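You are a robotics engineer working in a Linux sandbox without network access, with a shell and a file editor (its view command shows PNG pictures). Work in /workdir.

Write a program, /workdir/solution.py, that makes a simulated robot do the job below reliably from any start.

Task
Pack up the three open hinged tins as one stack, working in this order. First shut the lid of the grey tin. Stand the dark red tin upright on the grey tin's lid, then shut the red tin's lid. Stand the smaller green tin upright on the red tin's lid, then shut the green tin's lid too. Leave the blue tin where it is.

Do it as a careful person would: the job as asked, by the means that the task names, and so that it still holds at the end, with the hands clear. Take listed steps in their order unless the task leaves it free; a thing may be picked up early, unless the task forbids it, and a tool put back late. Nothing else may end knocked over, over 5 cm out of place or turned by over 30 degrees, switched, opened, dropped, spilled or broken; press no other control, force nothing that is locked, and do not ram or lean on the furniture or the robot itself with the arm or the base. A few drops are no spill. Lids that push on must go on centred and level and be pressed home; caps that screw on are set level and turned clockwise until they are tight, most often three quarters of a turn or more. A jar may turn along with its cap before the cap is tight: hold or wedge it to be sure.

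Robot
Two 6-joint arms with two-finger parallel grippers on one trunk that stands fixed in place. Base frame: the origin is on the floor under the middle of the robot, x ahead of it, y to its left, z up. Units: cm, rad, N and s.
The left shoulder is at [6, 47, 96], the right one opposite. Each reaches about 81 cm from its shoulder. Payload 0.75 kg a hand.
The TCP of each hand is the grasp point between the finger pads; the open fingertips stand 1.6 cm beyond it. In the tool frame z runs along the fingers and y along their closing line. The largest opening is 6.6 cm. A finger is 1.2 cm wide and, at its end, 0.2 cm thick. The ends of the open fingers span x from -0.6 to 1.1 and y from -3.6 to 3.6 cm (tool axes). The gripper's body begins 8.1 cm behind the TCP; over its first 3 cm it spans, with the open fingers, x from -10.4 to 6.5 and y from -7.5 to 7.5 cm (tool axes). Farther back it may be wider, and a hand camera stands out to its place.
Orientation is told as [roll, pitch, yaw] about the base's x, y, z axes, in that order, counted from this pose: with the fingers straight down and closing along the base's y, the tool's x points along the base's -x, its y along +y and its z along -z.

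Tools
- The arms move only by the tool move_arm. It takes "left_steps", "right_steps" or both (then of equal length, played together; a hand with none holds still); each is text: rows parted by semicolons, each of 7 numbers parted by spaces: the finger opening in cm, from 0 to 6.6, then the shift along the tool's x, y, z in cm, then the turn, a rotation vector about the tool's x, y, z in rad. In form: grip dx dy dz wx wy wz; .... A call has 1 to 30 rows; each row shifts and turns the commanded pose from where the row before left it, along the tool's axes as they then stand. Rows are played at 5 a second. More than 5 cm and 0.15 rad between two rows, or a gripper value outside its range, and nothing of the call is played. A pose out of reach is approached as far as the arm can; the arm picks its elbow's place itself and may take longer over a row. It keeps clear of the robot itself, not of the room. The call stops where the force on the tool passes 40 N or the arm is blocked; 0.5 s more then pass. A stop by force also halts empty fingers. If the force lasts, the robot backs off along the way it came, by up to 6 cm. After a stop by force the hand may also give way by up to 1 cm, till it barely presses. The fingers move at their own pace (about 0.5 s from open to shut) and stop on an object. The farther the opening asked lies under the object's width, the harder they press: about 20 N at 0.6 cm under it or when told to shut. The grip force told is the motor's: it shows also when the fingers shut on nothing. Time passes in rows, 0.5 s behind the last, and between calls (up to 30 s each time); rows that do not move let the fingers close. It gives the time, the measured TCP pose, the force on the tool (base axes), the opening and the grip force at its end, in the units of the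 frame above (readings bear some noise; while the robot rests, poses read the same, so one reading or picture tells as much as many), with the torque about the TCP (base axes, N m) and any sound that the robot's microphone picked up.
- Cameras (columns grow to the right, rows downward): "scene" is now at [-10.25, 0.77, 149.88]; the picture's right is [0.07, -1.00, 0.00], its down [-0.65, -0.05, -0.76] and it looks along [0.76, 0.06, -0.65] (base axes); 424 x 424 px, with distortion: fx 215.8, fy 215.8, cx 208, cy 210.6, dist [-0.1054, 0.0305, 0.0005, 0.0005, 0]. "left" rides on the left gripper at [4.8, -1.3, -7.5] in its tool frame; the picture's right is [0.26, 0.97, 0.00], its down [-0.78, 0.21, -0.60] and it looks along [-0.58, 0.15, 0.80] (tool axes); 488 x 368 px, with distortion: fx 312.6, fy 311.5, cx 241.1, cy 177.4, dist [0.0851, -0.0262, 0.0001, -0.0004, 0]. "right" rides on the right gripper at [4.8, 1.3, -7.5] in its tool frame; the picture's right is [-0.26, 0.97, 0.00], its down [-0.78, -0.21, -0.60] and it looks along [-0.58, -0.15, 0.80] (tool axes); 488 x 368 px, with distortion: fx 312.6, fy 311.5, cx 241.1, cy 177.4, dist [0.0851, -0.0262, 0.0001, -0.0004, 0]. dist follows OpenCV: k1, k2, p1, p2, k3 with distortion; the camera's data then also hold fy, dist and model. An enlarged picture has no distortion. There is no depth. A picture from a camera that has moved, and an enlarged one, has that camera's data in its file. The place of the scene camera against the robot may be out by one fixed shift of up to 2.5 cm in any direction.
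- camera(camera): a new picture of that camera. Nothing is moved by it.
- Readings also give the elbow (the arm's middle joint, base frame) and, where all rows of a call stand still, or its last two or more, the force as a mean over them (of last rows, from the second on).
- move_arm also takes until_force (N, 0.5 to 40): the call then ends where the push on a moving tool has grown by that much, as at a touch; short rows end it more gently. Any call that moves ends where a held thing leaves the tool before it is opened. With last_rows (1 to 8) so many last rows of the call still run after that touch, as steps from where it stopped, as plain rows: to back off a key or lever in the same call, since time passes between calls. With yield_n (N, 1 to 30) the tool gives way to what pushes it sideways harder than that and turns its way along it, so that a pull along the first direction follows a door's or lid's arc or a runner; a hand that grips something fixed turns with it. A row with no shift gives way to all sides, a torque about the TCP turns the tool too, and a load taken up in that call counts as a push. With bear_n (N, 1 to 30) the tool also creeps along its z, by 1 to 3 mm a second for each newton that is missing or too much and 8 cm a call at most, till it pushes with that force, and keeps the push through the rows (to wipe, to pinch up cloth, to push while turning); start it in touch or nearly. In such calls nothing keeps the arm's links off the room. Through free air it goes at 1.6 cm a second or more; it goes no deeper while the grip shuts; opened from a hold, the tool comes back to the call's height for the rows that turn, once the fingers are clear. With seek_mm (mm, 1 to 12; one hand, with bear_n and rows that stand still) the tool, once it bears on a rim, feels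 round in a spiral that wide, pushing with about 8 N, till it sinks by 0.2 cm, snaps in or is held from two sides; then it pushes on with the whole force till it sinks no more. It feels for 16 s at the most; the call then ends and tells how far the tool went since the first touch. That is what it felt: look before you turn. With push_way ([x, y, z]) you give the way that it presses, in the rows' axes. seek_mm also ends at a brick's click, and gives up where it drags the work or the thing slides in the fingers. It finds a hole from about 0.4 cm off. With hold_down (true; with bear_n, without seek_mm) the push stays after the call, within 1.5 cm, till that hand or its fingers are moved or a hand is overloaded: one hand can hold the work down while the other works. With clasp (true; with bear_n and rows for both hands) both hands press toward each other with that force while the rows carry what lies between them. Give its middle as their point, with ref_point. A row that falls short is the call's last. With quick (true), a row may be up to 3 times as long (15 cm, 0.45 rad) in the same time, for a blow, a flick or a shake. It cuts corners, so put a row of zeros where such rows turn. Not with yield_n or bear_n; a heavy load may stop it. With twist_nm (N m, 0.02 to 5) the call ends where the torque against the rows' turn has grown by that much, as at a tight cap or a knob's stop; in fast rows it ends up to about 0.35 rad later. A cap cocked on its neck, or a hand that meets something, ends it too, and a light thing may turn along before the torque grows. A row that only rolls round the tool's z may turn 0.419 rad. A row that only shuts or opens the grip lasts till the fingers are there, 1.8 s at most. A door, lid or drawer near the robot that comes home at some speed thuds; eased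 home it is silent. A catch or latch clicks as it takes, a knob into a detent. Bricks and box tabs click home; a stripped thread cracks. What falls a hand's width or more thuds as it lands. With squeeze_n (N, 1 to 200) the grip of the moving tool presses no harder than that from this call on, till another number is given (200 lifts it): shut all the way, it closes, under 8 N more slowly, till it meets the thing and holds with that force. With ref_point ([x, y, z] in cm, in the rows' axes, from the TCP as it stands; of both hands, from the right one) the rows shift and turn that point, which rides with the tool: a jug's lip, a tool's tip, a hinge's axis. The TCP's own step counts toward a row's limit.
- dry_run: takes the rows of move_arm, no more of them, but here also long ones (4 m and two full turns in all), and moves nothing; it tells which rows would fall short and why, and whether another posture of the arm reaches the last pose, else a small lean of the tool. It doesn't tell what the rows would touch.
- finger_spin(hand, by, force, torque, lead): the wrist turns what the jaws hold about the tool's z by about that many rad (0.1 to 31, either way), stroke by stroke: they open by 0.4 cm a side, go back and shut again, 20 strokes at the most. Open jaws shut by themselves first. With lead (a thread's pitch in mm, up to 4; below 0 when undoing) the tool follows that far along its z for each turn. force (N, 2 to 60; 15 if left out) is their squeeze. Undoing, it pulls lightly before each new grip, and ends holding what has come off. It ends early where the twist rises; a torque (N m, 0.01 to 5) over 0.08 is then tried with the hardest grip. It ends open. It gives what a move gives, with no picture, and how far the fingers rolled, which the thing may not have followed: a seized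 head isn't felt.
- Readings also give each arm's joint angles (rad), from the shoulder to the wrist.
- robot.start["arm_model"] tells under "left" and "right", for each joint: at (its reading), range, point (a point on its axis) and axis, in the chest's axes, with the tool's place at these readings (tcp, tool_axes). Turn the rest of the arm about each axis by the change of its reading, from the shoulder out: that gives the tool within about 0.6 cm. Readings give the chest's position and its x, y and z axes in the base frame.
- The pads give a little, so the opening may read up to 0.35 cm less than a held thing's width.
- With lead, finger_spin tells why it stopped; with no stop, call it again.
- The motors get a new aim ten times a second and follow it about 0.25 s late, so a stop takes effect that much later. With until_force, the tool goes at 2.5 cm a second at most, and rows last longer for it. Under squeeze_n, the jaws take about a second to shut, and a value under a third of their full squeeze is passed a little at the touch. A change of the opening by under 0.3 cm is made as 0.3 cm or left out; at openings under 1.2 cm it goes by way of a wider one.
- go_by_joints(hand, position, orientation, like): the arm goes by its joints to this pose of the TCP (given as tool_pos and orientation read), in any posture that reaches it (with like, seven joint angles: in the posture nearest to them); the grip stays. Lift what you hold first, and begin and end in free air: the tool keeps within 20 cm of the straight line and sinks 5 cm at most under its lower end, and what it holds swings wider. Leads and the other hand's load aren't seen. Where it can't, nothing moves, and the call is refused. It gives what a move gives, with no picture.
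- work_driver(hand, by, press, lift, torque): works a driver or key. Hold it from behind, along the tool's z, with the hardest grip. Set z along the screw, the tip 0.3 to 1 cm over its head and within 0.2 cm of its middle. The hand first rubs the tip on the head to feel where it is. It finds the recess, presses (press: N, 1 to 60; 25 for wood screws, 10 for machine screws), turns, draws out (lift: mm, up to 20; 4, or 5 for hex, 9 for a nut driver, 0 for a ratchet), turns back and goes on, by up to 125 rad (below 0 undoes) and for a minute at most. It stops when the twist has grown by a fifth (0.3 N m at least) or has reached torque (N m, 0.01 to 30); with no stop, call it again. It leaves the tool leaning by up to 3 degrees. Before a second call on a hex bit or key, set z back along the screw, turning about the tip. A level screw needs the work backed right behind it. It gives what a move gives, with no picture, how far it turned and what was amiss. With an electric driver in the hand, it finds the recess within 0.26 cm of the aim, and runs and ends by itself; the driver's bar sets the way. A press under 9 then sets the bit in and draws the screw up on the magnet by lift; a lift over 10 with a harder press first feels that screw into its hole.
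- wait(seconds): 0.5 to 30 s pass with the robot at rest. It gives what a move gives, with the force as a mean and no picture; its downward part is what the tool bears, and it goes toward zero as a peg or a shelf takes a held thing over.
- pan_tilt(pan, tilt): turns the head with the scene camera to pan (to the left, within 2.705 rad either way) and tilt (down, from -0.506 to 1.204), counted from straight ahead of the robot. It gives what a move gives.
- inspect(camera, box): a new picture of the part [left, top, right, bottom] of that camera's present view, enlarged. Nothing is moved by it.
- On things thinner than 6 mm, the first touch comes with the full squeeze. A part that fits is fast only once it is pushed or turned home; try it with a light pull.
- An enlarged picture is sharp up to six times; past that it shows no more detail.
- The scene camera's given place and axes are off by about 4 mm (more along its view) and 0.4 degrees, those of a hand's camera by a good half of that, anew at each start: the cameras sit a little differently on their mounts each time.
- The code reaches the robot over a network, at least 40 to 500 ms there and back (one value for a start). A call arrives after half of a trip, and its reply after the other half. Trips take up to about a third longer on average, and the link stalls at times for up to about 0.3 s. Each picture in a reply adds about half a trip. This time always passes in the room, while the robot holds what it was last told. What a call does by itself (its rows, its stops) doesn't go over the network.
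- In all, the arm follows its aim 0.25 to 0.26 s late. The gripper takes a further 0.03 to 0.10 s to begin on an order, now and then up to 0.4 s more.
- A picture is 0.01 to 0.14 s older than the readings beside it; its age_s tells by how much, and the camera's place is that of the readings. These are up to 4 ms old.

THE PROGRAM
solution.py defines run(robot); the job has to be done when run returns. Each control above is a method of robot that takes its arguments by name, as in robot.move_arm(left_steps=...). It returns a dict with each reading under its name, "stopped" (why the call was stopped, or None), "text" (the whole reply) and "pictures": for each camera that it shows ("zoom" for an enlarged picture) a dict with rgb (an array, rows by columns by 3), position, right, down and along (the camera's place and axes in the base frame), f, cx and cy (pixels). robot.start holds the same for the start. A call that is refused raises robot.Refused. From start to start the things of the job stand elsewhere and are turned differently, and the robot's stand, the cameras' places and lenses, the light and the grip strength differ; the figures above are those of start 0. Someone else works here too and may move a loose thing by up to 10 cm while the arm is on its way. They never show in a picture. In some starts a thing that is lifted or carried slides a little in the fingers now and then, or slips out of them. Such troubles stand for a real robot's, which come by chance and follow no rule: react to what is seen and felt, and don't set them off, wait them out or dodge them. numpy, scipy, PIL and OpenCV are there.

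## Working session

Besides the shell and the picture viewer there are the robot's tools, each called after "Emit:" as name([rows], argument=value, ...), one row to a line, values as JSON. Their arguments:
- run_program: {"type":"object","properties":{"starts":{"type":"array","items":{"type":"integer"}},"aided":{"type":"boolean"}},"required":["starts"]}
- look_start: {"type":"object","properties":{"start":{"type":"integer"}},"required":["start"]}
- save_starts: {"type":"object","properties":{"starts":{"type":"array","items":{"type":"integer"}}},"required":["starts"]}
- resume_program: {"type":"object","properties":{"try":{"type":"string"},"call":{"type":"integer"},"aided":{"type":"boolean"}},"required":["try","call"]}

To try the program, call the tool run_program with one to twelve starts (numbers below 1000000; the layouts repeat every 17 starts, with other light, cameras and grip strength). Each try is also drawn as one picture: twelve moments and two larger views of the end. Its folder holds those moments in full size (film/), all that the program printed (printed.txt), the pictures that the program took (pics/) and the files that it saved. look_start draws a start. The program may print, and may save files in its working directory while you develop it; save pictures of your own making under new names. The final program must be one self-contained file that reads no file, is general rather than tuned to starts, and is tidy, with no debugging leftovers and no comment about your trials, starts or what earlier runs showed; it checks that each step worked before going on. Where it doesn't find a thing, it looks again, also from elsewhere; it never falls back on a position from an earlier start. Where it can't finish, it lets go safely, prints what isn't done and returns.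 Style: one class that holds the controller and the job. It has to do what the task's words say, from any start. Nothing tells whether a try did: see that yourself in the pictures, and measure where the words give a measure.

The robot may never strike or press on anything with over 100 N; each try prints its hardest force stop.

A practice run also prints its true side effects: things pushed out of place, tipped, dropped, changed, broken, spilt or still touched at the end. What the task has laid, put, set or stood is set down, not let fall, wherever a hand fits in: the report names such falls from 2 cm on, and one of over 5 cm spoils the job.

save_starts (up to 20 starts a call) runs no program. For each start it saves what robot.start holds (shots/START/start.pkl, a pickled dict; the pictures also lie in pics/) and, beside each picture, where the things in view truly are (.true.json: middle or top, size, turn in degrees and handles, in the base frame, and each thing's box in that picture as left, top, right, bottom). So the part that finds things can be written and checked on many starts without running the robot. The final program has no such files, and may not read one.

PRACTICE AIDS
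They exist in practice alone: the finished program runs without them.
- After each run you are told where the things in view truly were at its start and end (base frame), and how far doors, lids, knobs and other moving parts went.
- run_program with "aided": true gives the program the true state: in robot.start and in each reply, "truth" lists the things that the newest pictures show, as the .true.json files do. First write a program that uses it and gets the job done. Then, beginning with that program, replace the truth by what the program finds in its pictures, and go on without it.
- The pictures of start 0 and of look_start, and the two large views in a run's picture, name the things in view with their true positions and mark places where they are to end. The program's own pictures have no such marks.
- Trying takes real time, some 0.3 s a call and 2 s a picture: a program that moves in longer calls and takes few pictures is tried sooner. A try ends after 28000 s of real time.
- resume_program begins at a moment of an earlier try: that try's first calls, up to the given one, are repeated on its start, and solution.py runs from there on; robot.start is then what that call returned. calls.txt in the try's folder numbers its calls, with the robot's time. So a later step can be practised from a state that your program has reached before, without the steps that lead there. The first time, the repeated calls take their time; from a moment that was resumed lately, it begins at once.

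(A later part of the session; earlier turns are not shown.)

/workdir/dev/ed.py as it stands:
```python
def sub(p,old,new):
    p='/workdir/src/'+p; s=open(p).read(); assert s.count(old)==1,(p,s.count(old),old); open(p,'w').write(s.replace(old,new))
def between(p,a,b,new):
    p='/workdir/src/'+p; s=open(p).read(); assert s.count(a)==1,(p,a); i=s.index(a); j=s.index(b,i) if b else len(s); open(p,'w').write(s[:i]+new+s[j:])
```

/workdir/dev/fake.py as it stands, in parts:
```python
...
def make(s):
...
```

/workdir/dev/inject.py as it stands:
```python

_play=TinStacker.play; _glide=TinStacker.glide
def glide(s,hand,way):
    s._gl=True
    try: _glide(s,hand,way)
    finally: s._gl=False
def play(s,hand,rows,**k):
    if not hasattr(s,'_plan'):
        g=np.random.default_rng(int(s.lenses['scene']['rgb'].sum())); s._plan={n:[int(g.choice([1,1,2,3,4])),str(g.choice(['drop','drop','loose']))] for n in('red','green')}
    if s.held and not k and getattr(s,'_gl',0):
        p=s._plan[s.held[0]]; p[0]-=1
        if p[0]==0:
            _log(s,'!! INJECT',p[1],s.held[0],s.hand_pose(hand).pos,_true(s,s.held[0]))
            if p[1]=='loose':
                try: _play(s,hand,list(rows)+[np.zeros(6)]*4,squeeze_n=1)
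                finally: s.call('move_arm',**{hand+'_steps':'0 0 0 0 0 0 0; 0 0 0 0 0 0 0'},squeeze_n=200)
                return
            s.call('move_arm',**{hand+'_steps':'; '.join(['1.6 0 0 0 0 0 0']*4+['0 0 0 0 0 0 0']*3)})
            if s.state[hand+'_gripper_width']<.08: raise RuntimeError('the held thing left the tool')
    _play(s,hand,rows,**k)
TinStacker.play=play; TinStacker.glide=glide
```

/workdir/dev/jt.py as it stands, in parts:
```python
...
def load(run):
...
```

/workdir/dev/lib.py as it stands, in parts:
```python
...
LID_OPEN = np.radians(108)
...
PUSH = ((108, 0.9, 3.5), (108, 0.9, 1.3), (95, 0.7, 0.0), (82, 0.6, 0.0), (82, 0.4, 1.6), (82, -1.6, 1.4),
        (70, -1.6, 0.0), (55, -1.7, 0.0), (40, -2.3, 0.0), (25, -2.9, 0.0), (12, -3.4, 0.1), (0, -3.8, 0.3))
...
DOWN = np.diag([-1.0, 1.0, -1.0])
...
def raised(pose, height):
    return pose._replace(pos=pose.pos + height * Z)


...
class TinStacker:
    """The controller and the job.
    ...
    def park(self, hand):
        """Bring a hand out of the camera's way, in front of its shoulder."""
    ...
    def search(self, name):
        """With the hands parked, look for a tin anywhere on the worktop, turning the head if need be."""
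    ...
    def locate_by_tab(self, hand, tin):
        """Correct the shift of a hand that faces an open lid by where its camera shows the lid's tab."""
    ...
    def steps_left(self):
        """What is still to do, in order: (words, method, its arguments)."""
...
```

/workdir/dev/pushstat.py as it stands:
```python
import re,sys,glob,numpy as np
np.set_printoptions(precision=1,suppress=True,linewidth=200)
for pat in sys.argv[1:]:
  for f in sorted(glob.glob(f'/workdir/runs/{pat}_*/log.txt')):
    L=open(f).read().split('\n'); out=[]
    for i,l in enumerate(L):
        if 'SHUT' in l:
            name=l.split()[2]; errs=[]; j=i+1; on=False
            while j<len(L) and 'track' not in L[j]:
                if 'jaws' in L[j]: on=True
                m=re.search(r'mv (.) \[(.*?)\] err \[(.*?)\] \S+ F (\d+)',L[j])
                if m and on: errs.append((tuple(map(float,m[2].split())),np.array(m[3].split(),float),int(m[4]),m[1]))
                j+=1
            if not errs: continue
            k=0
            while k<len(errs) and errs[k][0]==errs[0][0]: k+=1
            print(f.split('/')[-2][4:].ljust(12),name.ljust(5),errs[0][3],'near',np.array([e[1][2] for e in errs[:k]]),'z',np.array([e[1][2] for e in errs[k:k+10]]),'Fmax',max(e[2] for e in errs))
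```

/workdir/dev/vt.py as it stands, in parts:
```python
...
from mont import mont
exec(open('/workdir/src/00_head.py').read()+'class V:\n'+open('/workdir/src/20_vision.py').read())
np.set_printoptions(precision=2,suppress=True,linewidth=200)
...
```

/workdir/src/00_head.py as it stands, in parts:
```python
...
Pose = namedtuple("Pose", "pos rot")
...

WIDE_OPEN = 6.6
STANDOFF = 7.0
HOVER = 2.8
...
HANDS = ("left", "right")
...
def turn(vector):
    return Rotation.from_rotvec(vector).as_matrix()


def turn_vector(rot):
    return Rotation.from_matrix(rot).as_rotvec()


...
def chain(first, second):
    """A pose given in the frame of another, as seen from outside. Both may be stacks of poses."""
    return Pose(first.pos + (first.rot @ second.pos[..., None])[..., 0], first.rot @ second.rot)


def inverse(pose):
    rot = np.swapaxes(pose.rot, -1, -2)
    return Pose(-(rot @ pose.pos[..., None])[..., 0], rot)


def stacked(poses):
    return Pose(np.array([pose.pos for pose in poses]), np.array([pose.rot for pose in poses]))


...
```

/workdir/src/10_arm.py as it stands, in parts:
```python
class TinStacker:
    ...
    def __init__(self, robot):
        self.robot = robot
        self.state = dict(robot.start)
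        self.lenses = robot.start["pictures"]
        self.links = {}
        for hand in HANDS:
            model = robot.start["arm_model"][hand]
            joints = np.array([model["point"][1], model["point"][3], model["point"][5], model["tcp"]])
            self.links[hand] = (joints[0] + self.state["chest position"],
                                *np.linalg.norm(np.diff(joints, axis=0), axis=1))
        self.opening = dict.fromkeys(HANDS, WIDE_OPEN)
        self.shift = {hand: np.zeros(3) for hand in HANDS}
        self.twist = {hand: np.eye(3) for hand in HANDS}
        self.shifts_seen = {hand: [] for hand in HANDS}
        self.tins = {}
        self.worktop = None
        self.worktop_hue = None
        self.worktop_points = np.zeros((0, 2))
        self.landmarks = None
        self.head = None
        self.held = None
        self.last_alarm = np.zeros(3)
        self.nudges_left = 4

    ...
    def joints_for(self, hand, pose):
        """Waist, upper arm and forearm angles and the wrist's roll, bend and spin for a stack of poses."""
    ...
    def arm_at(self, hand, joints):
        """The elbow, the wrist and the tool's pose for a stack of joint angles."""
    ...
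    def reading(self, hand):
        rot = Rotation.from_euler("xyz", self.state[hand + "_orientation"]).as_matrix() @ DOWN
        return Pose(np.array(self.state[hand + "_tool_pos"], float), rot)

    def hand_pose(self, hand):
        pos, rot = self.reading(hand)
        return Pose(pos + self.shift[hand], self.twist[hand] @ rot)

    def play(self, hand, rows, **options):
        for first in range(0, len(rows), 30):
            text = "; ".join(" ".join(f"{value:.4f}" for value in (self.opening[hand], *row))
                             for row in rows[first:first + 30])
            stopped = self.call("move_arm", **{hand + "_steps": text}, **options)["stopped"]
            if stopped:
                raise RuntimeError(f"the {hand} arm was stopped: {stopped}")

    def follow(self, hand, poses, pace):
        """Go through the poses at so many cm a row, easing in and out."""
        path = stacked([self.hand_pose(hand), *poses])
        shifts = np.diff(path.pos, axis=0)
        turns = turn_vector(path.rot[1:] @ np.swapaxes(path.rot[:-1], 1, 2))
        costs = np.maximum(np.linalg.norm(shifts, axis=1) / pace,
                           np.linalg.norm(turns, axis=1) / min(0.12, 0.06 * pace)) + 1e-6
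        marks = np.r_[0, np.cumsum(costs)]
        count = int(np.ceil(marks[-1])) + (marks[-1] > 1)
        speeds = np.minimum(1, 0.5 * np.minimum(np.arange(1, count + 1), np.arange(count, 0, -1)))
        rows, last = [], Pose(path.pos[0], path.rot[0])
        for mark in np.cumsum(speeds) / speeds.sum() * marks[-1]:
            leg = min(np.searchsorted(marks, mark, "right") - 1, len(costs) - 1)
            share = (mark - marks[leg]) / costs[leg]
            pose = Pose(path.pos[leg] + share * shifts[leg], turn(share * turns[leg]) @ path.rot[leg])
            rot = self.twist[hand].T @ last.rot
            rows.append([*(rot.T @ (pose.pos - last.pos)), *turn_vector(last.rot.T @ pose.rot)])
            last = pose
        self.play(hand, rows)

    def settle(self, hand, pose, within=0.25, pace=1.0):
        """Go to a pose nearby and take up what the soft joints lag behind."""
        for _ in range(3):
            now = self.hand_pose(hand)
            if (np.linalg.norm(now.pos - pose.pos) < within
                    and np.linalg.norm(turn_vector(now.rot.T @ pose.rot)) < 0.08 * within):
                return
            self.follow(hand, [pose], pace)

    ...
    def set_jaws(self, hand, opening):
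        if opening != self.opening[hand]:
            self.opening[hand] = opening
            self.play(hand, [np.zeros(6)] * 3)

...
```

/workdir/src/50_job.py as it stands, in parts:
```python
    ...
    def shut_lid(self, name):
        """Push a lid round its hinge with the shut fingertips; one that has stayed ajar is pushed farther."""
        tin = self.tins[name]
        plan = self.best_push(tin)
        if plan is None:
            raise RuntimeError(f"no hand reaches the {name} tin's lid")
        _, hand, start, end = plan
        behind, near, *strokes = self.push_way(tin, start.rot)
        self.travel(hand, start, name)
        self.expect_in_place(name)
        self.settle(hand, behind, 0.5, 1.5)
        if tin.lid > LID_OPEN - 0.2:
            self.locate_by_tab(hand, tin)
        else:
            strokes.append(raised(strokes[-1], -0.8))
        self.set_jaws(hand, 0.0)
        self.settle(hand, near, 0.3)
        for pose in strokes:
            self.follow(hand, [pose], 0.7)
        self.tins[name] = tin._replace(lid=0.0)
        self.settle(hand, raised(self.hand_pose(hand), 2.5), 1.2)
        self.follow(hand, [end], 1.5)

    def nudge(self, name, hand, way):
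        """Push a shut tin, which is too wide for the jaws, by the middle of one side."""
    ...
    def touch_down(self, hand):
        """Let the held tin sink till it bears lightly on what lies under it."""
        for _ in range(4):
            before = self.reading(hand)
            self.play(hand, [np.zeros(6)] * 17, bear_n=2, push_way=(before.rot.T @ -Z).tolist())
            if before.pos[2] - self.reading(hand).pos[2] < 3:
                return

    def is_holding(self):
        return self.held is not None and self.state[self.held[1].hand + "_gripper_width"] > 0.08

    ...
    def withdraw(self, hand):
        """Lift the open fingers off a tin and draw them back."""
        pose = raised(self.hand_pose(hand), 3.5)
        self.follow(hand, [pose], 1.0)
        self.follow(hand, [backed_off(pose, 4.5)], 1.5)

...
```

```bash
cd /workdir && cp -r src dev/src_before_play && cd dev && python3 - <<'E'
from ed import *
sub('00_head.py','''WIDE_OPEN = 6.6
''','''# How far the command of the shoulder and of the elbow must go beyond the joint before its friction gives way.
PLAY = np.array([0.019, 0.008])
WIDE_OPEN = 6.6
''')
sub('10_arm.py','''        self.shift = {hand''','''        self.slack = {hand: np.zeros(2) for hand in HANDS}
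        self.shift = {hand''') if False else None
sub('00_head.py','''        self.shift = {hand''','''        self.slack = {hand: np.zeros(2) for hand in HANDS}
        self.shift = {hand''') if 'self.shift = {hand' in open('/workdir/src/00_head.py').read() else sub('10_arm.py','''        self.shift = {hand''','''        self.slack = {hand: np.zeros(2) for hand in HANDS}
        self.shift = {hand''')
between('10_arm.py','''        rows, last = [], Pose(path.pos[0], path.rot[0])
''','''    def settle(''','''        steps = [self.hand_pose(hand)]
        for mark in np.cumsum(speeds) / speeds.sum() * marks[-1]:
            leg = min(np.searchsorted(marks, mark, "right") - 1, len(costs) - 1)
            share = (mark - marks[leg]) / costs[leg]
            steps.append(Pose(path.pos[leg] + share * shifts[leg], turn(share * turns[leg]) @ path.rot[leg]))
        commands = self.take_up_play(hand, steps)
        moves = [chain(inverse(last), pose) for last, pose in zip(commands, commands[1:])]
        twist = self.twist[hand]
        self.play(hand, [[*(last.rot.T @ twist @ last.rot @ move.pos), *turn_vector(move.rot)]
                         for last, move in zip(commands, moves)])

    def take_up_play(self, hand, poses):
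        """The commands under which the arm keeps to the poses, though its joints stick whenever they turn back."""
        joints = self.joints_for(hand, stacked(poses))
        marks = [(0, self.slack[hand])]
        for index, (upper, fore) in enumerate(np.diff(joints[:, 1:3], axis=0)):
            slack = np.clip(self.slack[hand] + 7 * np.array([upper, fore - upper]), -PLAY, PLAY)
            if np.any(np.abs(slack - self.slack[hand]) > PLAY / 2):
                marks.append((index, slack))
            marks.append((index + 1, slack))
            self.slack[hand] = slack
        return [self.arm_at(hand, joints[index] + (0, shoulder, shoulder + elbow, 0, 0, 0))[2]
                for index, (shoulder, elbow) in marks]

''')
E
sed -n '/def follow/,/def settle/p' ../src/10_arm.py
```

```text
    def follow(self, hand, poses, pace):
        """Go through the poses at so many cm a row, easing in and out."""
        path = stacked([self.hand_pose(hand), *poses])
        shifts = np.diff(path.pos, axis=0)
        turns = turn_vector(path.rot[1:] @ np.swapaxes(path.rot[:-1], 1, 2))
        costs = np.maximum(np.linalg.norm(shifts, axis=1) / pace,
                           np.linalg.norm(turns, axis=1) / min(0.12, 0.06 * pace)) + 1e-6
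        marks = np.r_[0, np.cumsum(costs)]
        count = int(np.ceil(marks[-1])) + (marks[-1] > 1)
        speeds = np.minimum(1, 0.5 * np.minimum(np.arange(1, count + 1), np.arange(count, 0, -1)))
        steps = [self.hand_pose(hand)]
        for mark in np.cumsum(speeds) / speeds.sum() * marks[-1]:
            leg = min(np.searchsorted(marks, mark, "right") - 1, len(costs) - 1)
            share = (mark - marks[leg]) / costs[leg]
            steps.append(Pose(path.pos[leg] + share * shifts[leg], turn(share * turns[leg]) @ path.rot[leg]))
        commands = self.take_up_play(hand, steps)
        moves = [chain(inverse(last), pose) for last, pose in zip(commands, commands[1:])]
        twist = self.twist[hand]
        self.play(hand, [[*(last.rot.T @ twist @ last.rot @ move.pos), *turn_vector(move.rot)]
                         for last, move in zip(commands, moves)])

    def take_up_play(self, hand, poses):
        """The commands under which the arm keeps to the poses, though its joints stick whenever they turn back."""
        joints = self.joints_for(hand, stacked(poses))
        marks = [(0, self.slack[hand])]
        for index, (upper, fore) in enumerate(np.diff(joints[:, 1:3], axis=0)):
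            slack = np.clip(self.slack[hand] + 7 * np.array([upper, fore - upper]), -PLAY, PLAY)
            if np.any(np.abs(slack - self.slack[hand]) > PLAY / 2):
                marks.append((index, slack))
            marks.append((index + 1, slack))
            self.slack[hand] = slack
        return [self.arm_at(hand, joints[index] + (0, shoulder, shoulder + elbow, 0, 0, 0))[2]
                for index, (shoulder, elbow) in marks]

    def settle(self, hand, pose, within=0.25, pace=1.0):
```

```bash
cd /workdir/dev && python3 - <<'E'
from ed import *
sub('10_arm.py','''        moves = [chain(inverse(last), pose) for last, pose in zip(commands, commands[1:])]
        twist = self.twist[hand]
        self.play(hand, [[*(last.rot.T @ twist @ last.rot @ move.pos), *turn_vector(move.rot)]
                         for last, move in zip(commands, moves)])
''','''        self.send(hand, [[*(last.rot.T @ self.twist[hand] @ (pose.pos - last.pos)), *turn_vector(last.rot.T @ pose.rot)]
                         for last, pose in zip(commands, commands[1:])])
''')
sub('10_arm.py','def play(self, hand, rows','def send(self, hand, rows')
sub('10_arm.py','self.play(hand, [np.zeros(6)] * 3)','self.send(hand, [np.zeros(6)] * 3)')
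between('50_job.py','''        for _ in range(4):
            before = self.reading(hand)''','''    def is_holding''','''        for _ in range(4):
            before = self.hand_pose(hand)
            self.send(hand, [np.zeros(6)] * 17, bear_n=2, push_way=(self.reading(hand).rot.T @ -Z).tolist())
            self.take_up_play(hand, [before, self.hand_pose(hand)])
            if before.pos[2] - self.hand_pose(hand).pos[2] < 3:
                return

''')
between('50_job.py','''        if tin.lid > LID_OPEN - 0.2:
            self.locate_by_tab''','''        self.settle(hand, raised(self.hand_pose(hand), 2.5), 1.2)''','''        if tin.lid > LID_OPEN - 0.2:
            self.locate_by_tab(hand, tin)
        else:
            strokes[-1] = raised(strokes[-1], -0.8)
        self.set_jaws(hand, 0.0)
        self.settle(hand, near, 0.3)
        for pose, (angle, _, _) in zip(strokes, PUSH[2:]):
            self.follow(hand, [pose], 0.7)
            if angle > 20 and self.hand_pose(hand).pos[2] > pose.pos[2] + 1.1:
                self.withdraw(hand)
                raise RuntimeError(f"the fingertips have ridden up over the {name} tin's lid")
            self.tins[name] = tin._replace(lid=min(tin.lid, np.radians(angle)))
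''')
E
grep -n "self.play\|\.play(" ../src/*.py hooks.py inject.py; cd ..; awk 'length>120' src/*.py; ./build.sh dev; sed -n 1,60p dev/fake.py | head -70
```

```text
1352 solution.py
import pickle,json,time,sys
from lib import *
np.set_printoptions(precision=2,suppress=True,linewidth=200)
NAMES={'red':'mending tin','grey':'pocket change tin','green':'plant label tin'}
class R:
    Refused=KeyError
def make(s):
    r=R(); r.start=pickle.load(open(f'/workdir/shots/{s}/start.pkl','rb')); c=TinStacker(r); c.worktop=91.4; c.head=dict(position=np.array([-10,0,150.]))
    for h,sg in (('left',1),('right',-1)): c.state[h+'_tool_pos']=[28,47*sg,118]
    d={t['name']:t for t in json.load(open(f'/workdir/shots/{s}/pics/000_scene.true.json'))['things']}
    for n,m in NAMES.items():
        L=d[m+' lid']; ax=-unit(np.array(L['axis'])); Rr=np.column_stack([ax,np.cross(Z,ax),Z])
        c.tins[n]=Tin(n,np.array(L['pivot'])-Rr@(0,SIZES[n][1]/2,SIZES[n][2]+.1),Rr,LID_OPEN)
    c.tins['blue']=Tin('blue',c.tins['grey'].pos+(22,0,0),c.tins['grey'].rot,0.)
    for t in c.tins.values(): c.note_worktop(corners_of(parts_of(t)[0]))
    fx=min(corners_of(parts_of(t)[0])[:,0].min() for t in c.tins.values()); c.note_worktop(np.array([[fx,-28],[fx,35],[85,35],[85,-28.]]))
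    return c
def simulate(c):
    out=[]
    def mv(name,grip,fg):
        goal=fg(); out.append(f"[{name} {grip.hand[0]} {'lid' if grip.opening==6 else 'wall'} x{grip.hold.pos[0]:.0f} tilt{np.degrees(np.arccos(-grip.hold.rot[2,2])):.0f} cam{'dn' if grip.hold.rot[2,0]<0 else 'up'} s{c.strain(grip.hand,chain(c.tins[name],grip.hold)):.1f}/{c.strain(grip.hand,chain(goal,grip.hold)):.1f} ->({goal.pos[0]:.0f},{goal.pos[1]:.0f},{np.degrees(yaw_of(goal.rot)):.0f})]")
        assert c.route(grip.hand,backed_off(chain(c.tins[name],grip.hold),STANDOFF))
        c.tins[name]=goal
    def sh(name):
        p=c.best_push(c.tins[name])
        if p is None: raise RuntimeError('no push '+name)
        assert c.route(p[1],p[2])
        out.append(f"{p[1][0]}{np.degrees(np.arccos(-p[2].rot[2,2])):.0f}h{np.degrees(np.arctan2(p[2].rot[1,2],p[2].rot[0,2])):.0f}/{p[0]:.1f}"); c.tins[name]=c.tins[name]._replace(lid=0.)
    c.move_tin=mv; c.shut_lid=sh; c.has_moved=c.sight_worktop=c.park=lambda *a:False
    try:
        for _ in range(9):
            st=c.steps_left()
            if not st: break
            st[0][1](*st[0][2])
    except RuntimeError as e: out.append('FAIL '+str(e))
    return out
def one(s):
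    t0=time.time(); return ' '.join([str(s),*simulate(make(s)),'%.0fs'%(time.time()-t0)])
if __name__=='__main__':
    from multiprocessing import Pool
    print(*Pool(2).map(one,range(17),1),sep='\n')
```

```bash
cd /workdir/dev && cat > fake3.py <<'E'
from fake import *
import lib
def attach(c,W):
    ideal=TinStacker.__new__(TinStacker); ideal.links=c.links; ideal.shift={h:np.zeros(3) for h in HANDS}; ideal.twist={h:np.eye(3) for h in HANDS}
    cmd={h:c.reading(h) for h in HANDS}; rel=lambda j:j-np.array([0,0,j[1],0,0,0]); q={h:rel(ideal.joints_for(h,cmd[h])) for h in HANDS}
    c.mx=[0,0]; c.errs=[]
    def move_arm(**k):
        h='left' if 'left_steps' in k else 'right'
        for row in np.array([r.split() for r in k[h+'_steps'].split(';')],float):
            c.mx=[max(c.mx[0],np.linalg.norm(row[1:4])),max(c.mx[1],np.linalg.norm(row[4:]))]
            cmd[h]=chain(cmd[h],Pose(row[1:4],turn(row[4:]))); j=rel(ideal.joints_for(h,cmd[h])); q[h]=np.clip(q[h],j-W/2,j+W/2)
        p=ideal.arm_at(h,q[h]+np.array([0,0,q[h][1],0,0,0]))[2]
        return {h+'_tool_pos':p.pos,h+'_orientation':Rotation.from_matrix(p.rot@DOWN).as_euler('xyz'),'stopped':None,h+'_gripper_width':0.6}
    c.robot.move_arm=move_arm
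    f=c.follow
    def follow(h,poses,pace):
        f(h,poses,pace); c.errs.append((pace,np.linalg.norm(c.hand_pose(h).pos-poses[-1].pos)))
    c.follow=follow
    c.has_moved=c.locate_by_tab=c.locate_hand=c.touch_down=lambda *a:False
    def wh():
        n,g=c.held; c.tins[n]=c.tins[n]._replace(**chain(c.hand_pose(g.hand),inverse(g.hold))._asdict()); return c.tins[n]
    c.watch_held=wh; c.sight_worktop=lambda *a:None
def one(a):
    s,w,play=a; lib.PLAY[:]=play
    c=make(s); attach(c,np.array([3,w,17,5,7,5])*1e-3); msg=''
    for _ in range(9):
        try:
            for h in HANDS: c.park(h)
            st=c.steps_left()
            if not st: break
            st[0][1](*st[0][2])
        except RuntimeError as e: msg+=' !'+str(e)
    e=np.array([x for p,x in c.errs if p<3]); f=np.array([x for p,x in c.errs if p>3])
    return f'{s} w{w} play{play[0]} rows {c.mx[0]:.2f} {c.mx[1]:.3f} n {len(e)} slow mean {e.mean():.2f} max {e.max():.2f} fast {f.max():.2f}'+msg[:100]
from multiprocessing import Pool
print(*Pool(2).map(one,[(s,44,(.019,.008)) for s in range(17)]+[(14,44,(1e-9,1e-9)),(14,28,(.019,.008)),(14,56,(.019,.008))],1),sep='\n')
E
python3 fake3.py
```

```text
0 w44 play0.019 rows 3.51 0.122 n 88 slow mean 0.12 max 0.40 fast 0.31
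1 w44 play0.019 rows 3.51 0.120 n 79 slow mean 0.14 max 0.42 fast 0.35
2 w44 play0.019 rows 3.50 0.120 n 76 slow mean 0.13 max 0.46 fast 0.31
3 w44 play0.019 rows 3.48 0.121 n 81 slow mean 0.13 max 0.40 fast 0.34
4 w44 play0.019 rows 3.44 0.118 n 84 slow mean 0.13 max 0.46 fast 0.32
5 w44 play0.019 rows 3.50 0.120 n 83 slow mean 0.13 max 0.45 fast 0.34
6 w44 play0.019 rows 3.50 0.122 n 81 slow mean 0.12 max 0.40 fast 0.34
7 w44 play0.019 rows 3.51 0.122 n 82 slow mean 0.13 max 0.39 fast 0.32
8 w44 play0.019 rows 3.46 0.118 n 80 slow mean 0.14 max 0.41 fast 0.33
9 w44 play0.019 rows 3.44 0.119 n 72 slow mean 0.12 max 0.39 fast 0.33
10 w44 play0.019 rows 3.50 0.120 n 75 slow mean 0.12 max 0.41 fast 0.30
11 w44 play0.019 rows 3.50 0.118 n 87 slow mean 0.13 max 0.48 fast 0.31
12 w44 play0.019 rows 3.53 0.120 n 71 slow mean 0.14 max 0.40 fast 0.34
13 w44 play0.019 rows 3.43 0.118 n 71 slow mean 0.13 max 0.40 fast 0.32
14 w44 play0.019 rows 3.42 0.119 n 81 slow mean 0.14 max 0.53 fast 0.31
15 w44 play0.019 rows 3.44 0.119 n 72 slow mean 0.13 max 0.40 fast 0.30
16 w44 play0.019 rows 3.46 0.118 n 78 slow mean 0.13 max 0.42 fast 0.34
14 w44 play1e-09 rows 3.48 0.119 n 89 slow mean 0.65 max 1.74 fast 1.92 !the fingertips have ridden up over the grey tin's lid !the fingertips have ridden up over the grey
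14 w28 play0.019 rows 3.44 0.119 n 87 slow mean 0.23 max 0.88 fast 0.69
14 w56 play0.019 rows 3.50 0.122 n 81 slow mean 0.44 max 1.17 fast 0.83 !the fingertips have ridden up over the grey tin's lid !the fingertips have ridden up over the grey
```

Emit:
run_program(starts=[75256,187184,863581,973668,223280,602453])

```text
start 75256: the program ran to its end; ended at 311 s after 223 calls; force stops 0; side effects: none; picture: runs/031_start75256/film.png
truly, at the start (base frame, cm): pocket change tin lid middle [46.7, 0.1, 101.4], turned to 108.0 degrees (shut 0.0, open 108.0); mending tin middle [51.0, 18.1, 94.2], turned 90.0 degrees; mending tin lid middle [44.7, 18.1, 101.4], turned to 108.0 degrees (shut 0.0, open 108.0); plant label tin middle [60.3, -21.8, 94.7], turned 33.0 degrees; plant label tin lid middle [57.3, -17.1, 101.9], turned to 108.0 degrees (shut 0.0, open 108.0); pan cabinet drawer middle [48.5, 49.0, 77.0], slid to 0.0 (shut 0.0, open 39.2)
truly, at the end (base frame, cm): pocket change tin lid middle [53.2, 0.1, 97.3], turned to -0.0 degrees (shut 0.0, open 108.0); mending tin middle [53.1, -0.2, 100.5], turned 90.0 degrees; mending tin lid middle [53.3, -0.2, 103.6], turned to -0.0 degrees (shut 0.0, open 108.0); plant label tin middle [53.4, -0.1, 107.3], turned 91.0 degrees; plant label tin lid middle [53.7, -0.1, 110.9], turned to -0.0 degrees (shut 0.0, open 108.0)
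truly, parts that move: pocket change tin lid turns from 0 (shut) to 108 (open) degrees: 108 at the start, -0 to 108 on the way, -0 at the end; mending tin lid turns from 0 (shut) to 108 (open) degrees: 108 at the start, -0 to 108 on the way, -0 at the end; plant label tin lid turns from 0 (shut) to 108 (open) degrees: 108 at the start, -0 to 108 on the way, -0 at the end; pan cabinet drawer slides from 0 (shut) to 392 (open) mm: 0 at the start, 0 to 0 on the way, 0 at the end; food box cabinet drawer slides from 0 (shut) to 392 (open) mm: 0 at the start, 0 to 0 on the way, 0 at the end; flower bulb tin lid turns from 0 (shut) to 108 (open) degrees: -0 at the start, -0 to -0 on the way, -0 at the end
The three tins are stacked and shut.

start 187184: the program ran to its end; ended at 365 s after 221 calls; force stops 0; side effects: none; picture: runs/031_start187184/film.png
truly, at the start (base frame, cm): pocket change tin lid middle [46.7, 0.1, 101.4], turned to 108.0 degrees (shut 0.0, open 108.0); mending tin middle [51.0, 18.1, 94.2], turned 90.0 degrees; mending tin lid middle [44.7, 18.1, 101.4], turned to 108.0 degrees (shut 0.0, open 108.0); plant label tin middle [60.3, -21.8, 94.7], turned 33.0 degrees; plant label tin lid middle [57.3, -17.1, 101.9], turned to 108.0 degrees (shut 0.0, open 108.0); pan cabinet drawer middle [48.5, 49.0, 77.0], slid to 0.0 (shut 0.0, open 39.2)
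truly, at the end (base frame, cm): pocket change tin lid middle [53.2, 0.1, 97.3], turned to -0.0 degrees (shut 0.0, open 108.0); mending tin middle [53.9, -0.2, 100.5], turned 90.0 degrees; mending tin lid middle [54.0, -0.2, 103.6], turned to -0.0 degrees (shut 0.0, open 108.0); plant label tin middle [54.6, -0.1, 107.3], turned 89.0 degrees; plant label tin lid middle [54.8, -0.1, 110.9], turned to -0.0 degrees (shut 0.0, open 108.0)
truly, parts that move: pocket change tin lid turns from 0 (shut) to 108 (open) degrees: 108 at the start, -0 to 108 on the way, -0 at the end; mending tin lid turns from 0 (shut) to 108 (open) degrees: 108 at the start, -0 to 108 on the way, -0 at the end; plant label tin lid turns from 0 (shut) to 108 (open) degrees: 108 at the start, -0 to 108 on the way, -0 at the end; pan cabinet drawer slides from 0 (shut) to 392 (open) mm: 0 at the start, 0 to 0 on the way, 0 at the end; food box cabinet drawer slides from 0 (shut) to 392 (open) mm: 0 at the start, 0 to 0 on the way, 0 at the end; flower bulb tin lid turns from 0 (shut) to 108 (open) degrees: -0 at the start, -0 to -0 on the way, -0 at the end
The three tins are stacked and shut.

start 863581: the program ran to its end; ended at 257 s after 190 calls; force stops 0; side effects: none; picture: runs/031_start863581/film.png
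truly, at the start (base frame, cm): pocket change tin lid middle [40.4, 5.0, 101.4], turned to 108.0 degrees (shut 0.0, open 108.0); mending tin middle [44.7, 23.0, 94.2], turned 90.0 degrees; mending tin lid middle [38.4, 23.0, 101.4], turned to 108.0 degrees (shut 0.0, open 108.0); plant label tin middle [45.5, -23.4, 94.7], turned 92.0 degrees; plant label tin lid middle [39.9, -23.6, 101.9], turned to 108.0 degrees (shut 0.0, open 108.0); thread spool middle [46.0, 18.1, 93.6], turned 97.0 degrees; pan cabinet drawer middle [48.5, 39.0, 77.0], slid to 0.0 (shut 0.0, open 39.2)
truly, at the end (base frame, cm): pocket change tin lid middle [47.0, 4.9, 97.3], turned to -0.0 degrees (shut 0.0, open 108.0); mending tin middle [47.4, 5.1, 100.5], turned 89.0 degrees; mending tin lid middle [47.6, 5.1, 103.6], turned to -0.0 degrees (shut 0.0, open 108.0); plant label tin middle [48.2, 5.5, 107.3], turned 89.0 degrees; plant label tin lid middle [48.4, 5.5, 110.9], turned to -0.0 degrees (shut 0.0, open 108.0)
truly, parts that move: pocket change tin lid turns from 0 (shut) to 108 (open) degrees: 108 at the start, -0 to 108 on the way, -0 at the end; mending tin lid turns from 0 (shut) to 108 (open) degrees: 108 at the start, -0 to 108 on the way, -0 at the end; plant label tin lid turns from 0 (shut) to 108 (open) degrees: 108 at the start, -0 to 108 on the way, -0 at the end; pan cabinet drawer slides from 0 (shut) to 392 (open) mm: 0 at the start, 0 to 0 on the way, 0 at the end; food box cabinet drawer slides from 0 (shut) to 392 (open) mm: 0 at the start, 0 to 0 on the way, 0 at the end; flower bulb tin lid turns from 0 (shut) to 108 (open) degrees: -0 at the start, -0 to -0 on the way, -0 at the end
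The three tins are stacked and shut.

start 973668: the program ran to its end; ended at 282 s after 220 calls; force stops 0; side effects: none; picture: runs/031_start973668/film.png
truly, at the start (base frame, cm): pocket change tin lid middle [28.5, 5.0, 101.4], turned to 108.0 degrees (shut 0.0, open 108.0); mending tin middle [32.8, 23.0, 94.2], turned 90.0 degrees; mending tin lid middle [26.5, 23.0, 101.4], turned to 108.0 degrees (shut 0.0, open 108.0); plant label tin middle [43.7, -21.3, 94.7], turned 54.0 degrees; plant label tin lid middle [39.1, -18.0, 101.9], turned to 108.0 degrees (shut 0.0, open 108.0); thread spool middle [34.1, 18.1, 93.6], turned 97.0 degrees; pan cabinet drawer middle [48.5, 39.0, 77.0], slid to 0.0 (shut 0.0, open 39.2)
truly, at the end (base frame, cm): pocket change tin lid middle [35.0, 5.0, 97.3], turned to -0.0 degrees (shut 0.0, open 108.0); mending tin middle [35.4, 4.7, 100.5], turned 90.0 degrees; mending tin lid middle [35.5, 4.7, 103.6], turned to -0.0 degrees (shut 0.0, open 108.0); plant label tin middle [35.7, 5.2, 107.3], turned 89.0 degrees; plant label tin lid middle [35.9, 5.2, 110.9], turned to -0.0 degrees (shut 0.0, open 108.0)
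truly, parts that move: pocket change tin lid turns from 0 (shut) to 108 (open) degrees: 108 at the start, -0 to 108 on the way, -0 at the end; mending tin lid turns from 0 (shut) to 108 (open) degrees: 108 at the start, -0 to 108 on the way, -0 at the end; plant label tin lid turns from 0 (shut) to 108 (open) degrees: 108 at the start, -0 to 108 on the way, -0 at the end; pan cabinet drawer slides from 0 (shut) to 392 (open) mm: 0 at the start, 0 to 0 on the way, 0 at the end; flower bulb tin lid turns from 0 (shut) to 108 (open) degrees: -0 at the start, -0 to -0 on the way, -0 at the end; food box cabinet drawer slides from 0 (shut) to 392 (open) mm: 0 at the start, 0 to 0 on the way, 0 at the end
The three tins are stacked and shut.

start 223280: the program ran to its end; ended at 232 s after 193 calls; force stops 0; side effects: none; picture: runs/031_start223280/film.png
truly, at the start (base frame, cm): pocket change tin lid middle [27.5, 5.0, 101.4], turned to 108.0 degrees (shut 0.0, open 108.0); mending tin middle [31.8, 23.0, 94.2], turned 90.0 degrees; mending tin lid middle [25.5, 23.0, 101.4], turned to 108.0 degrees (shut 0.0, open 108.0); plant label tin middle [39.6, -15.3, 94.7], turned -14.0 degrees; plant label tin lid middle [40.9, -9.8, 101.9], turned to 108.0 degrees (shut 0.0, open 108.0); thread spool middle [33.1, 22.4, 93.6], turned 83.0 degrees; thread spool middle [33.1, 18.1, 93.6], turned 97.0 degrees; plant label middle [38.9, -17.5, 92.0], turned -14.0 degrees; plant label middle [39.4, -15.6, 92.0], turned -13.0 degrees; plant label middle [39.9, -13.6, 92.0], turned -14.0 degrees; pan cabinet drawer middle [48.5, 39.0, 77.0], slid to 0.0 (shut 0.0, open 39.2)
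truly, at the end (base frame, cm): pocket change tin lid middle [34.0, 5.0, 97.3], turned to -0.0 degrees (shut 0.0, open 108.0); mending tin middle [33.7, 4.8, 100.5], turned 89.0 degrees; mending tin lid middle [33.9, 4.8, 103.6], turned to -0.0 degrees (shut 0.0, open 108.0); plant label tin middle [33.9, 4.8, 107.3], turned 89.0 degrees; plant label tin lid middle [34.1, 4.8, 110.9], turned to -0.0 degrees (shut 0.0, open 108.0)
truly, parts that move: pocket change tin lid turns from 0 (shut) to 108 (open) degrees: 108 at the start, -0 to 108 on the way, -0 at the end; mending tin lid turns from 0 (shut) to 108 (open) degrees: 108 at the start, -0 to 108 on the way, -0 at the end; plant label tin lid turns from 0 (shut) to 108 (open) degrees: 108 at the start, -0 to 108 on the way, -0 at the end; pan cabinet drawer slides from 0 (shut) to 392 (open) mm: 0 at the start, 0 to 0 on the way, 0 at the end; flower bulb tin lid turns from 0 (shut) to 108 (open) degrees: -0 at the start, -0 to -0 on the way, -0 at the end; food box cabinet drawer slides from 0 (shut) to 392 (open) mm: 0 at the start, 0 to 0 on the way, 0 at the end
The three tins are stacked and shut.

start 602453: the program ran to its end; ended at 318 s after 222 calls; force stops 0; side effects: none; picture: runs/031_start602453/film.png
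truly, at the start (base frame, cm): pocket change tin lid middle [46.7, 17.2, 101.4], turned to 108.0 degrees (shut 0.0, open 108.0); mending tin middle [51.0, 35.2, 94.2], turned 90.0 degrees; mending tin lid middle [44.7, 35.2, 101.4], turned to 108.0 degrees (shut 0.0, open 108.0); plant label tin middle [37.0, -0.3, 94.7], turned 174.0 degrees; plant label tin lid middle [36.4, -5.9, 101.9], turned to 108.0 degrees (shut 0.0, open 108.0); thread spool middle [52.3, 30.3, 93.6], turned 97.0 degrees; thread spool middle [52.3, 34.6, 93.6], turned 83.0 degrees; pocket change tin middle [53.0, 17.2, 94.2], turned 90.0 degrees; plant label middle [37.4, 2.0, 92.0], turned 174.0 degrees; plant label middle [37.2, 0.0, 92.0], turned 175.0 degrees; plant label middle [37.0, -2.0, 92.0], turned 174.0 degrees
truly, at the end (base frame, cm): pocket change tin lid middle [53.2, 17.2, 97.3], turned to -0.0 degrees (shut 0.0, open 108.0); mending tin middle [53.4, 17.2, 100.5], turned 90.0 degrees; mending tin lid middle [53.5, 17.2, 103.6], turned to -0.0 degrees (shut 0.0, open 108.0); plant label tin middle [53.5, 17.0, 107.3], turned 90.0 degrees; plant label tin lid middle [53.7, 17.0, 110.9], turned to -0.0 degrees (shut 0.0, open 108.0)
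truly, parts that move: pocket change tin lid turns from 0 (shut) to 108 (open) degrees: 108 at the start, -0 to 108 on the way, -0 at the end; mending tin lid turns from 0 (shut) to 108 (open) degrees: 108 at the start, -0 to 108 on the way, -0 at the end; plant label tin lid turns from 0 (shut) to 108 (open) degrees: 108 at the start, -0 to 108 on the way, -0 at the end; pan cabinet drawer slides from 0 (shut) to 392 (open) mm: 0 at the start, 0 to 0 on the way, 0 at the end; flower bulb tin lid turns from 0 (shut) to 108 (open) degrees: -0 at the start, -0 to -0 on the way, -0 at the end; food box cabinet drawer slides from 0 (shut) to 392 (open) mm: 0 at the start, 0 to 0 on the way, 0 at the end
The three tins are stacked and shut.
```

```bash
cd /workdir
python3 dev/pushstat.py 031; cat > dev/errstat.py <<'E'
import re,sys,glob,numpy as np
for pat in sys.argv[1:]:
    E=[]
    for f in sorted(glob.glob(f'/workdir/runs/{pat}_*/log.txt')):
        for l in open(f):
            m=re.search(r'mv (.) \[(.*?)\] err \[(.*?)\] \S+ F (\d+)',l)
            if m: E.append((np.linalg.norm(np.array(m[3].split(),float)),f.split('/')[-2],l.strip()))
    e=np.array([x[0] for x in E]); print(pat,len(e),'mean %.2f'%e.mean(),np.percentile(e,[50,90,99,100]).round(2))
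for x in sorted(E)[-14:]: print(x[1],x[2])
E
python3 dev/errstat.py 029 031; cd dev; python3 jt2.py 031 | grep medians
```

```text
start187184  grey  r near [-0.4  0.1] z [ 0.1  0.  -0.5  0.4  0.  -0.   0.1 -0.  -0.1 -0.1] Fmax 21
start187184  red   r near [-0.1] z [ 0.3 -0.1 -0.3  0.3 -0.1 -0.  -0.4  0.3  0.1  0. ] Fmax 22
start187184  green r near [-0.2] z [ 0.1 -0.1 -0.5  0.   0.4 -0.1 -0.1  0.1 -0.  -0.3] Fmax 25
start223280  grey  r near [0.] z [ 0.1  0.3 -0.1 -0.2 -0.2  0.3 -0.1 -0.1  0.1 -0. ] Fmax 20
start223280  red   l near [ 0.4 -0.3  0.2] z [-0.1 -0.1  0.2 -0.1  0.  -0.  -0.  -0.  -0.   0.1] Fmax 18
start223280  green l near [ 0.4 -0.4  0.4] z [-0.3 -0.   0.3 -0.3  0.1  0.   0.  -0.1  0.  -0. ] Fmax 18
start602453  grey  l near [0.] z [ 0.2 -0.2  0.2 -0.1 -0.1  0.  -0.   0.1 -0.1 -0. ] Fmax 20
start602453  red   l near [-0.] z [ 0.1 -0.1  0.2 -0.2 -0.  -0.2 -0.3  0.4  0.  -0.1] Fmax 19
start602453  green l near [0.1] z [-0.1  0.2  0.2  0.2 -0.5  0.   0.  -0.1  0.   0.4] Fmax 21
start75256   grey  r near [-0.4  0.3  0.1] z [ 0.1 -0.1 -0.4  0.3  0.1 -0.1  0.  -0.  -0.2  0.1] Fmax 21
start75256   red   r near [-0.3  0.7 -0.1] z [-0.1 -0.1 -0.3 -0.   0.5 -0.2  0.2 -0.1  0.  -0. ] Fmax 23
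start75256   green r near [-0.2  0.1] z [-0.1  0.  -0.2 -0.2  0.4 -0.1 -0.2  0.1 -0.2 -0.2] Fmax 25
start863581  grey  l near [0.2] z [ 0.1  0.  -0.  -0.1  0.1 -0.1  0.1  0.  -0.   0.4] Fmax 22
start863581  red   l near [-0.1] z [ 0.2 -0.1  0.1  0.2 -0.3 -0.1  0.1  0.1 -0.   0.1] Fmax 21
start863581  green l near [-0.3] z [ 0.1  0.1 -0.1  0.  -0.1  0.1 -0.2  0.   0.   0.1] Fmax 20
start973668  grey  r near [0.] z [-0.  -0.  -0.2  0.1  0.1 -0.3  0.1  0.1 -0.  -0. ] Fmax 21
start973668  red   l near [0.1] z [ 0.4 -0.3 -0.1 -0.1  0.2 -0.1 -0.1 -0.   0.   0.5] Fmax 17
start973668  green l near [0.2] z [ 0.1 -0.4  0.4 -0.3  0.2 -0.2  0.1 -0.  -0.1  0.4] Fmax 16
029 1409 mean 0.51 [0.38 1.15 1.92 3.26]
031 641 mean 0.30 [0.24 0.57 1.17 1.75]
031_start187184 148.7    mv r [ 41.96 -14.12 116.22] err [ 0.07 -0.14 -1.07] 1.9 F 17 str 0.00
031_start75256 127.7    mv r [ 43.47 -13.68 118.03] err [ 0.7   0.12 -0.86] 1.7 F 9 str 0.00
031_start863581 123.9    mv l [ 36.34  19.84 117.19] err [-0.1  -0.26 -1.08] 1.8 F 17 str 0.00
031_start973668 28.7    mv r [ 30.24  -6.25 112.92] err [ 0.29 -0.   -1.08] 2.2 F 14 str 0.00
031_start223280 196.8    mv l [ 24.21  16.45 125.14] err [ 0.4  -0.16 -1.04] 2.1 F 8 str 0.00
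031_start602453 222.1    mv l [ 28.5    2.47 117.55] err [ 0.03 -0.19 -1.11] 1.7 F 17 str 0.00
031_start863581 220.7    mv l [ 36.58  19.68 122.24] err [ 0.46 -0.15 -1.03] 2.1 F 15 str 0.00
031_start602453 174.3    mv r [ 37.28 -20.76 115.22] err [ 0.63  0.27 -0.98] 1.8 F 16 str 0.00
031_start187184 40.2    mv r [ 41.   -11.09 110.86] err [ 0.15 -0.38 -1.15] 1.9 F 15 str 0.00
031_start223280 146.3    mv r [ 38.99 -30.47 105.83] err [-0.14  0.07 -1.23] 2.7 F 7 str 0.00
031_start973668 247.0    mv l [ 26.48  18.19 124.42] err [ 0.14 -0.02 -1.28] 2.4 F 3 str 0.00
031_start187184 322.9    mv r [ 43.34 -14.63 121.11] err [ 0.42  0.25 -1.24] 1.7 F 16 str 0.00
031_start602453 279.8    mv l [ 41.64  30.65 119.51] err [ 0.31  0.08 -1.31] 2.5 F 4 str 0.00
031_start602453 116.0    mv l [ 47.91  16.79 113.19] err [ 0.34 -0.12 -1.71] 1.4 F 22 str 0.10
031_start187184 left medians [4, 29, 13, 0, 0, 0] mad [0, 10, 1, 1, 0, 6]
031_start187184 right medians [4, 42, 14, 5, 5, 6] mad [1, 3, 3, 4, 5, 6]
031_start223280 left medians [3, 31, 16, 2, 6, 4] mad [2, 1, 5, 2, 2, 3]
031_start223280 right medians [3, 39, 15, 10, 9, 8] mad [1, 3, 4, 1, 2, 4]
031_start602453 left medians [5, 32, 23, 4, 6, 9] mad [2, 3, 4, 3, 6, 4]
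031_start602453 right medians [3, 36, 23, None, 16, 6] mad [1, 2, 2, None, 0, 2]
031_start75256 left medians [4, 34, 20, 1, 0, 10] mad [0, 5, 4, 5, 3, 2]
031_start75256 right medians [4, 42, 14, 0, 6, -1] mad [1, 3, 6, 6, 5, 5]
031_start863581 left medians [5, 36, 18, 3, 8, 4] mad [1, 3, 3, 2, 2, 2]
031_start863581 right medians [None, 37, 16, 3, 11, 4] mad [None, 0, 2, 3, 0, 5]
031_start973668 left medians [5, 33, 12, 6, 3, 7] mad [2, 6, 2, 6, 1, 6]
031_start973668 right medians [4, 33, 14, 2, 5, 3] mad [1, 3, 5, 4, 5, 6]
```

```bash
cd /workdir && awk '$1>95 && $1<140' runs/031_start602453/log.txt | cut -c1-170; python3 dev/jt.py 031_start602453 left 0 200 | awk '$1>104 && $1<125'
```

```text
  95.3    mv l [ 45.99  32.59 112.18] err [-0.07  0.01 -0.14] 0.6 F 18 str 0.00
  96.9    mv l [ 46.37  29.12 112.17] err [-0.02 -0.06  0.13] 0.2 F 15 str 0.00
  98.5    mv l [ 46.74  25.66 112.28] err [ 0.19 -0.07 -0.02] 0.3 F 9 str 0.00
  99.8    mv l [ 47.11  22.19 112.24] err [-0.21  0.18 -0.06] 0.3 F 19 str 0.00
 101.3    mv l [ 47.48  18.72 112.16] err [ 0.04 -0.22 -0.09] 0.4 F 21 str 0.00
 102.7    mv l [ 47.73  16.41 112.37] err [-0.01  0.06 -0.06] 0.3 F 21 str 0.05
 102.7  held#38  red [ 54.93  16.53 101.22] yaw 90.4 tilt 1.2 lid 108.3 ag 1.00  w 0.67
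 102.7  moved?#39 False grey [54.78 16.86 91.84] yaw 90.4 tilt 0.0 lid 0.4 ag 1.00  w 0.67
 105.2    mv l [ 47.81  16.78 111.34] err [ 0.01 -0.28  0.15] 0.5 F 7 str 0.02
 106.3    mv l [ 47.81  16.78 111.34] err [0.14 0.06 0.04] 0.3 F 9 str 0.02
 106.3  held#40  red [ 54.86  16.86 100.06] yaw 90.3 tilt 0.3 lid 108.6 ag 1.00  w 0.67
 106.3  touching [ 47.95  16.85 111.38] [5.7, -4.7, 5.2]
 110.9  touched [ 47.94  16.83 109.66] [13.0, -7.1, 13.5]
 110.9  held#41  red [54.78 16.77 98.34] yaw 90.0 tilt 0.7 lid 108.7 ag 1.00  w 0.67
 110.9  release 
 116.0    mv l [ 47.91  16.79 113.19] err [ 0.34 -0.12 -1.71] 1.4 F 22 str 0.10
 118.1    mv l [ 46.73  19.07 116.88] err [-0.05 -0.13  0.34] 0.4 F 10 str 0.28
 122.1    mv l [ 29.53  46.82 118.63] err [-0.39  0.    0.24] 1.6 F 15 str 0.75
 124.5  track#42 True green [38.68 -0.94 91.83] yaw 174.3 tilt 0.0 lid 107.7 ag 1.00  
 124.5  track#43 True red [55.18 16.94 98.11] yaw 90.2 tilt 0.0 lid 106.8 ag 1.00  
 124.5  track#44 True grey [54.8  16.9  91.84] yaw 90.4 tilt 0.0 lid 0.0 ag 1.00  
 124.5  track#45 True blue [77.16 16.89 91.85] yaw -89.7 tilt 0.0 lid 0.0 ag 0.92  
 124.5 SHUT red call 94
 129.6    mv l [ 41.2   29.44 115.31] err [ 0.04  0.11 -0.81] 2.0 F 8 str 0.00
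 129.6  moved?#46 False red [55.18 16.94 98.11] yaw 90.2 tilt 0.0 lid 106.8 ag 1.00  
 132.1    mv l [ 39.18  16.91 115.33] err [-0.11 -0.07 -0.29] 0.7 F 4 str 0.00
 132.1  moved?#47 False red [55.18 16.94 98.11] yaw 90.2 tilt 0.0 lid 106.8 ag 1.00  
 134.1    mv l [ 42.05  16.91 112.33] err [ 0.05 -0.15  0.35] 0.6 F 8 str 0.00
 134.1  tab#48 0.70 [-0.06  0.44 -0.46]
 136.3    jaws l 0.0 0.0 25.6
 138.1    mv l [ 44.14  16.92 113.01] err [ 0.09  0.06 -0.04] 0.3 F 17 str 0.00
 105.2  4 dq      4      7     15     -7     -8      3  | lag     6     3     2    -9     2    12  | [ 0.1  0.1 -0.2] H
 106.3  2 dq     14      2      2    -18      8     17  | lag     1    -9     6    -2    -0     8  | [-0.2  0.1  0.3] H
 110.9 17 dq      1     -6     67    -17    -61     31  | lag    -1    -7     0     4     6     0  | [-0.2  0.1  0.3] BH
 113.7  3 dq     -0     -1      1     -2     -2     -1  | lag    -0    -6    -1     7     8     1  | [-0.2  0.2  0.2] 
 116.0  8 dq      1     31   -110     20     97    -36  | lag    -2    12   -38     8    24   -12  | [ 0.2 -0.1  0.7] 
 118.1  7 dq     31    -70    -93      4    139    -24  | lag     3   -24   -30    -2    17    -7  | [-0.5  0.3  2.2] 
 122.1 16 dq    493   -505    344    345    670   1975  | lag    -6    -3   -19    15    20     5  | [-0.3  0.1  0.6] 
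 124.5  3 dq      0     -3      2      2      2      1  | lag    -6    -0   -21    13    18     4  | [-0.2  0.1  0.6] 
```

```bash
cd /workdir/dev && cat > jt3.py <<'E'
from jt import *
import glob
D=[]
for run in sorted(glob.glob('/workdir/runs/03[01]_*')):
    run=run.split('/')[-1]; s,out=load(run)
    for h in HANDS:
        way=np.zeros(6); lag=np.zeros(6)
        for o in out[h]:
            dq=o['q']-o['q0']; dc=o['c']-o['c0']; big=np.abs(dq).max()>0.3 or o['bear'] or o['stop']
            lag+=dc-dq
            for j in (1,2):
                if big: way[j]=0; lag[j]=0
                elif abs(dq[j])>0.008:
                    if way[j] and np.sign(dq[j])!=way[j]: D.append((j,1e3*lag[j]*np.sign(dq[j]),np.hypot(*(o['pos']-s.links[h][0])[:2]),o['held'],o['q'][1],o['q'][1]+o['q'][2]))
                    way[j]=np.sign(dq[j]); lag[j]=0
D=np.array(D,float)
for j in (1,2):
    d=D[D[:,0]==j]
    for a,b in ((20,40),(40,45),(45,50),(50,55),(55,60),(60,64),(64,80)):
        k=(d[:,2]>a)&(d[:,2]<=b)
        if k.any(): print(j,a,b,k.sum(),np.percentile(d[k,1],[10,50,90]))
E
python3 jt3.py
```

```text
1 20 40 10 [23.6 29.2 35.4]
1 40 45 30 [28.7 32.  39.9]
1 45 50 32 [30.2 34.5 42.7]
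1 50 55 27 [30.1 39.2 43.7]
1 55 60 36 [33.5 40.4 48.2]
1 60 64 28 [30.9 42.  48.1]
1 64 80 15 [39.7 45.  55.2]
2 20 40 4 [15.3 19.2 23.7]
2 40 45 16 [10.7 16.9 24.2]
2 45 50 40 [ 7.1 13.4 22. ]
2 50 55 45 [11.2 17.6 24. ]
2 55 60 63 [ 7.2 16.6 26.5]
2 60 64 51 [ 2.8 15.3 27.1]
2 64 80 38 [11.9 20.5 40.3]
```

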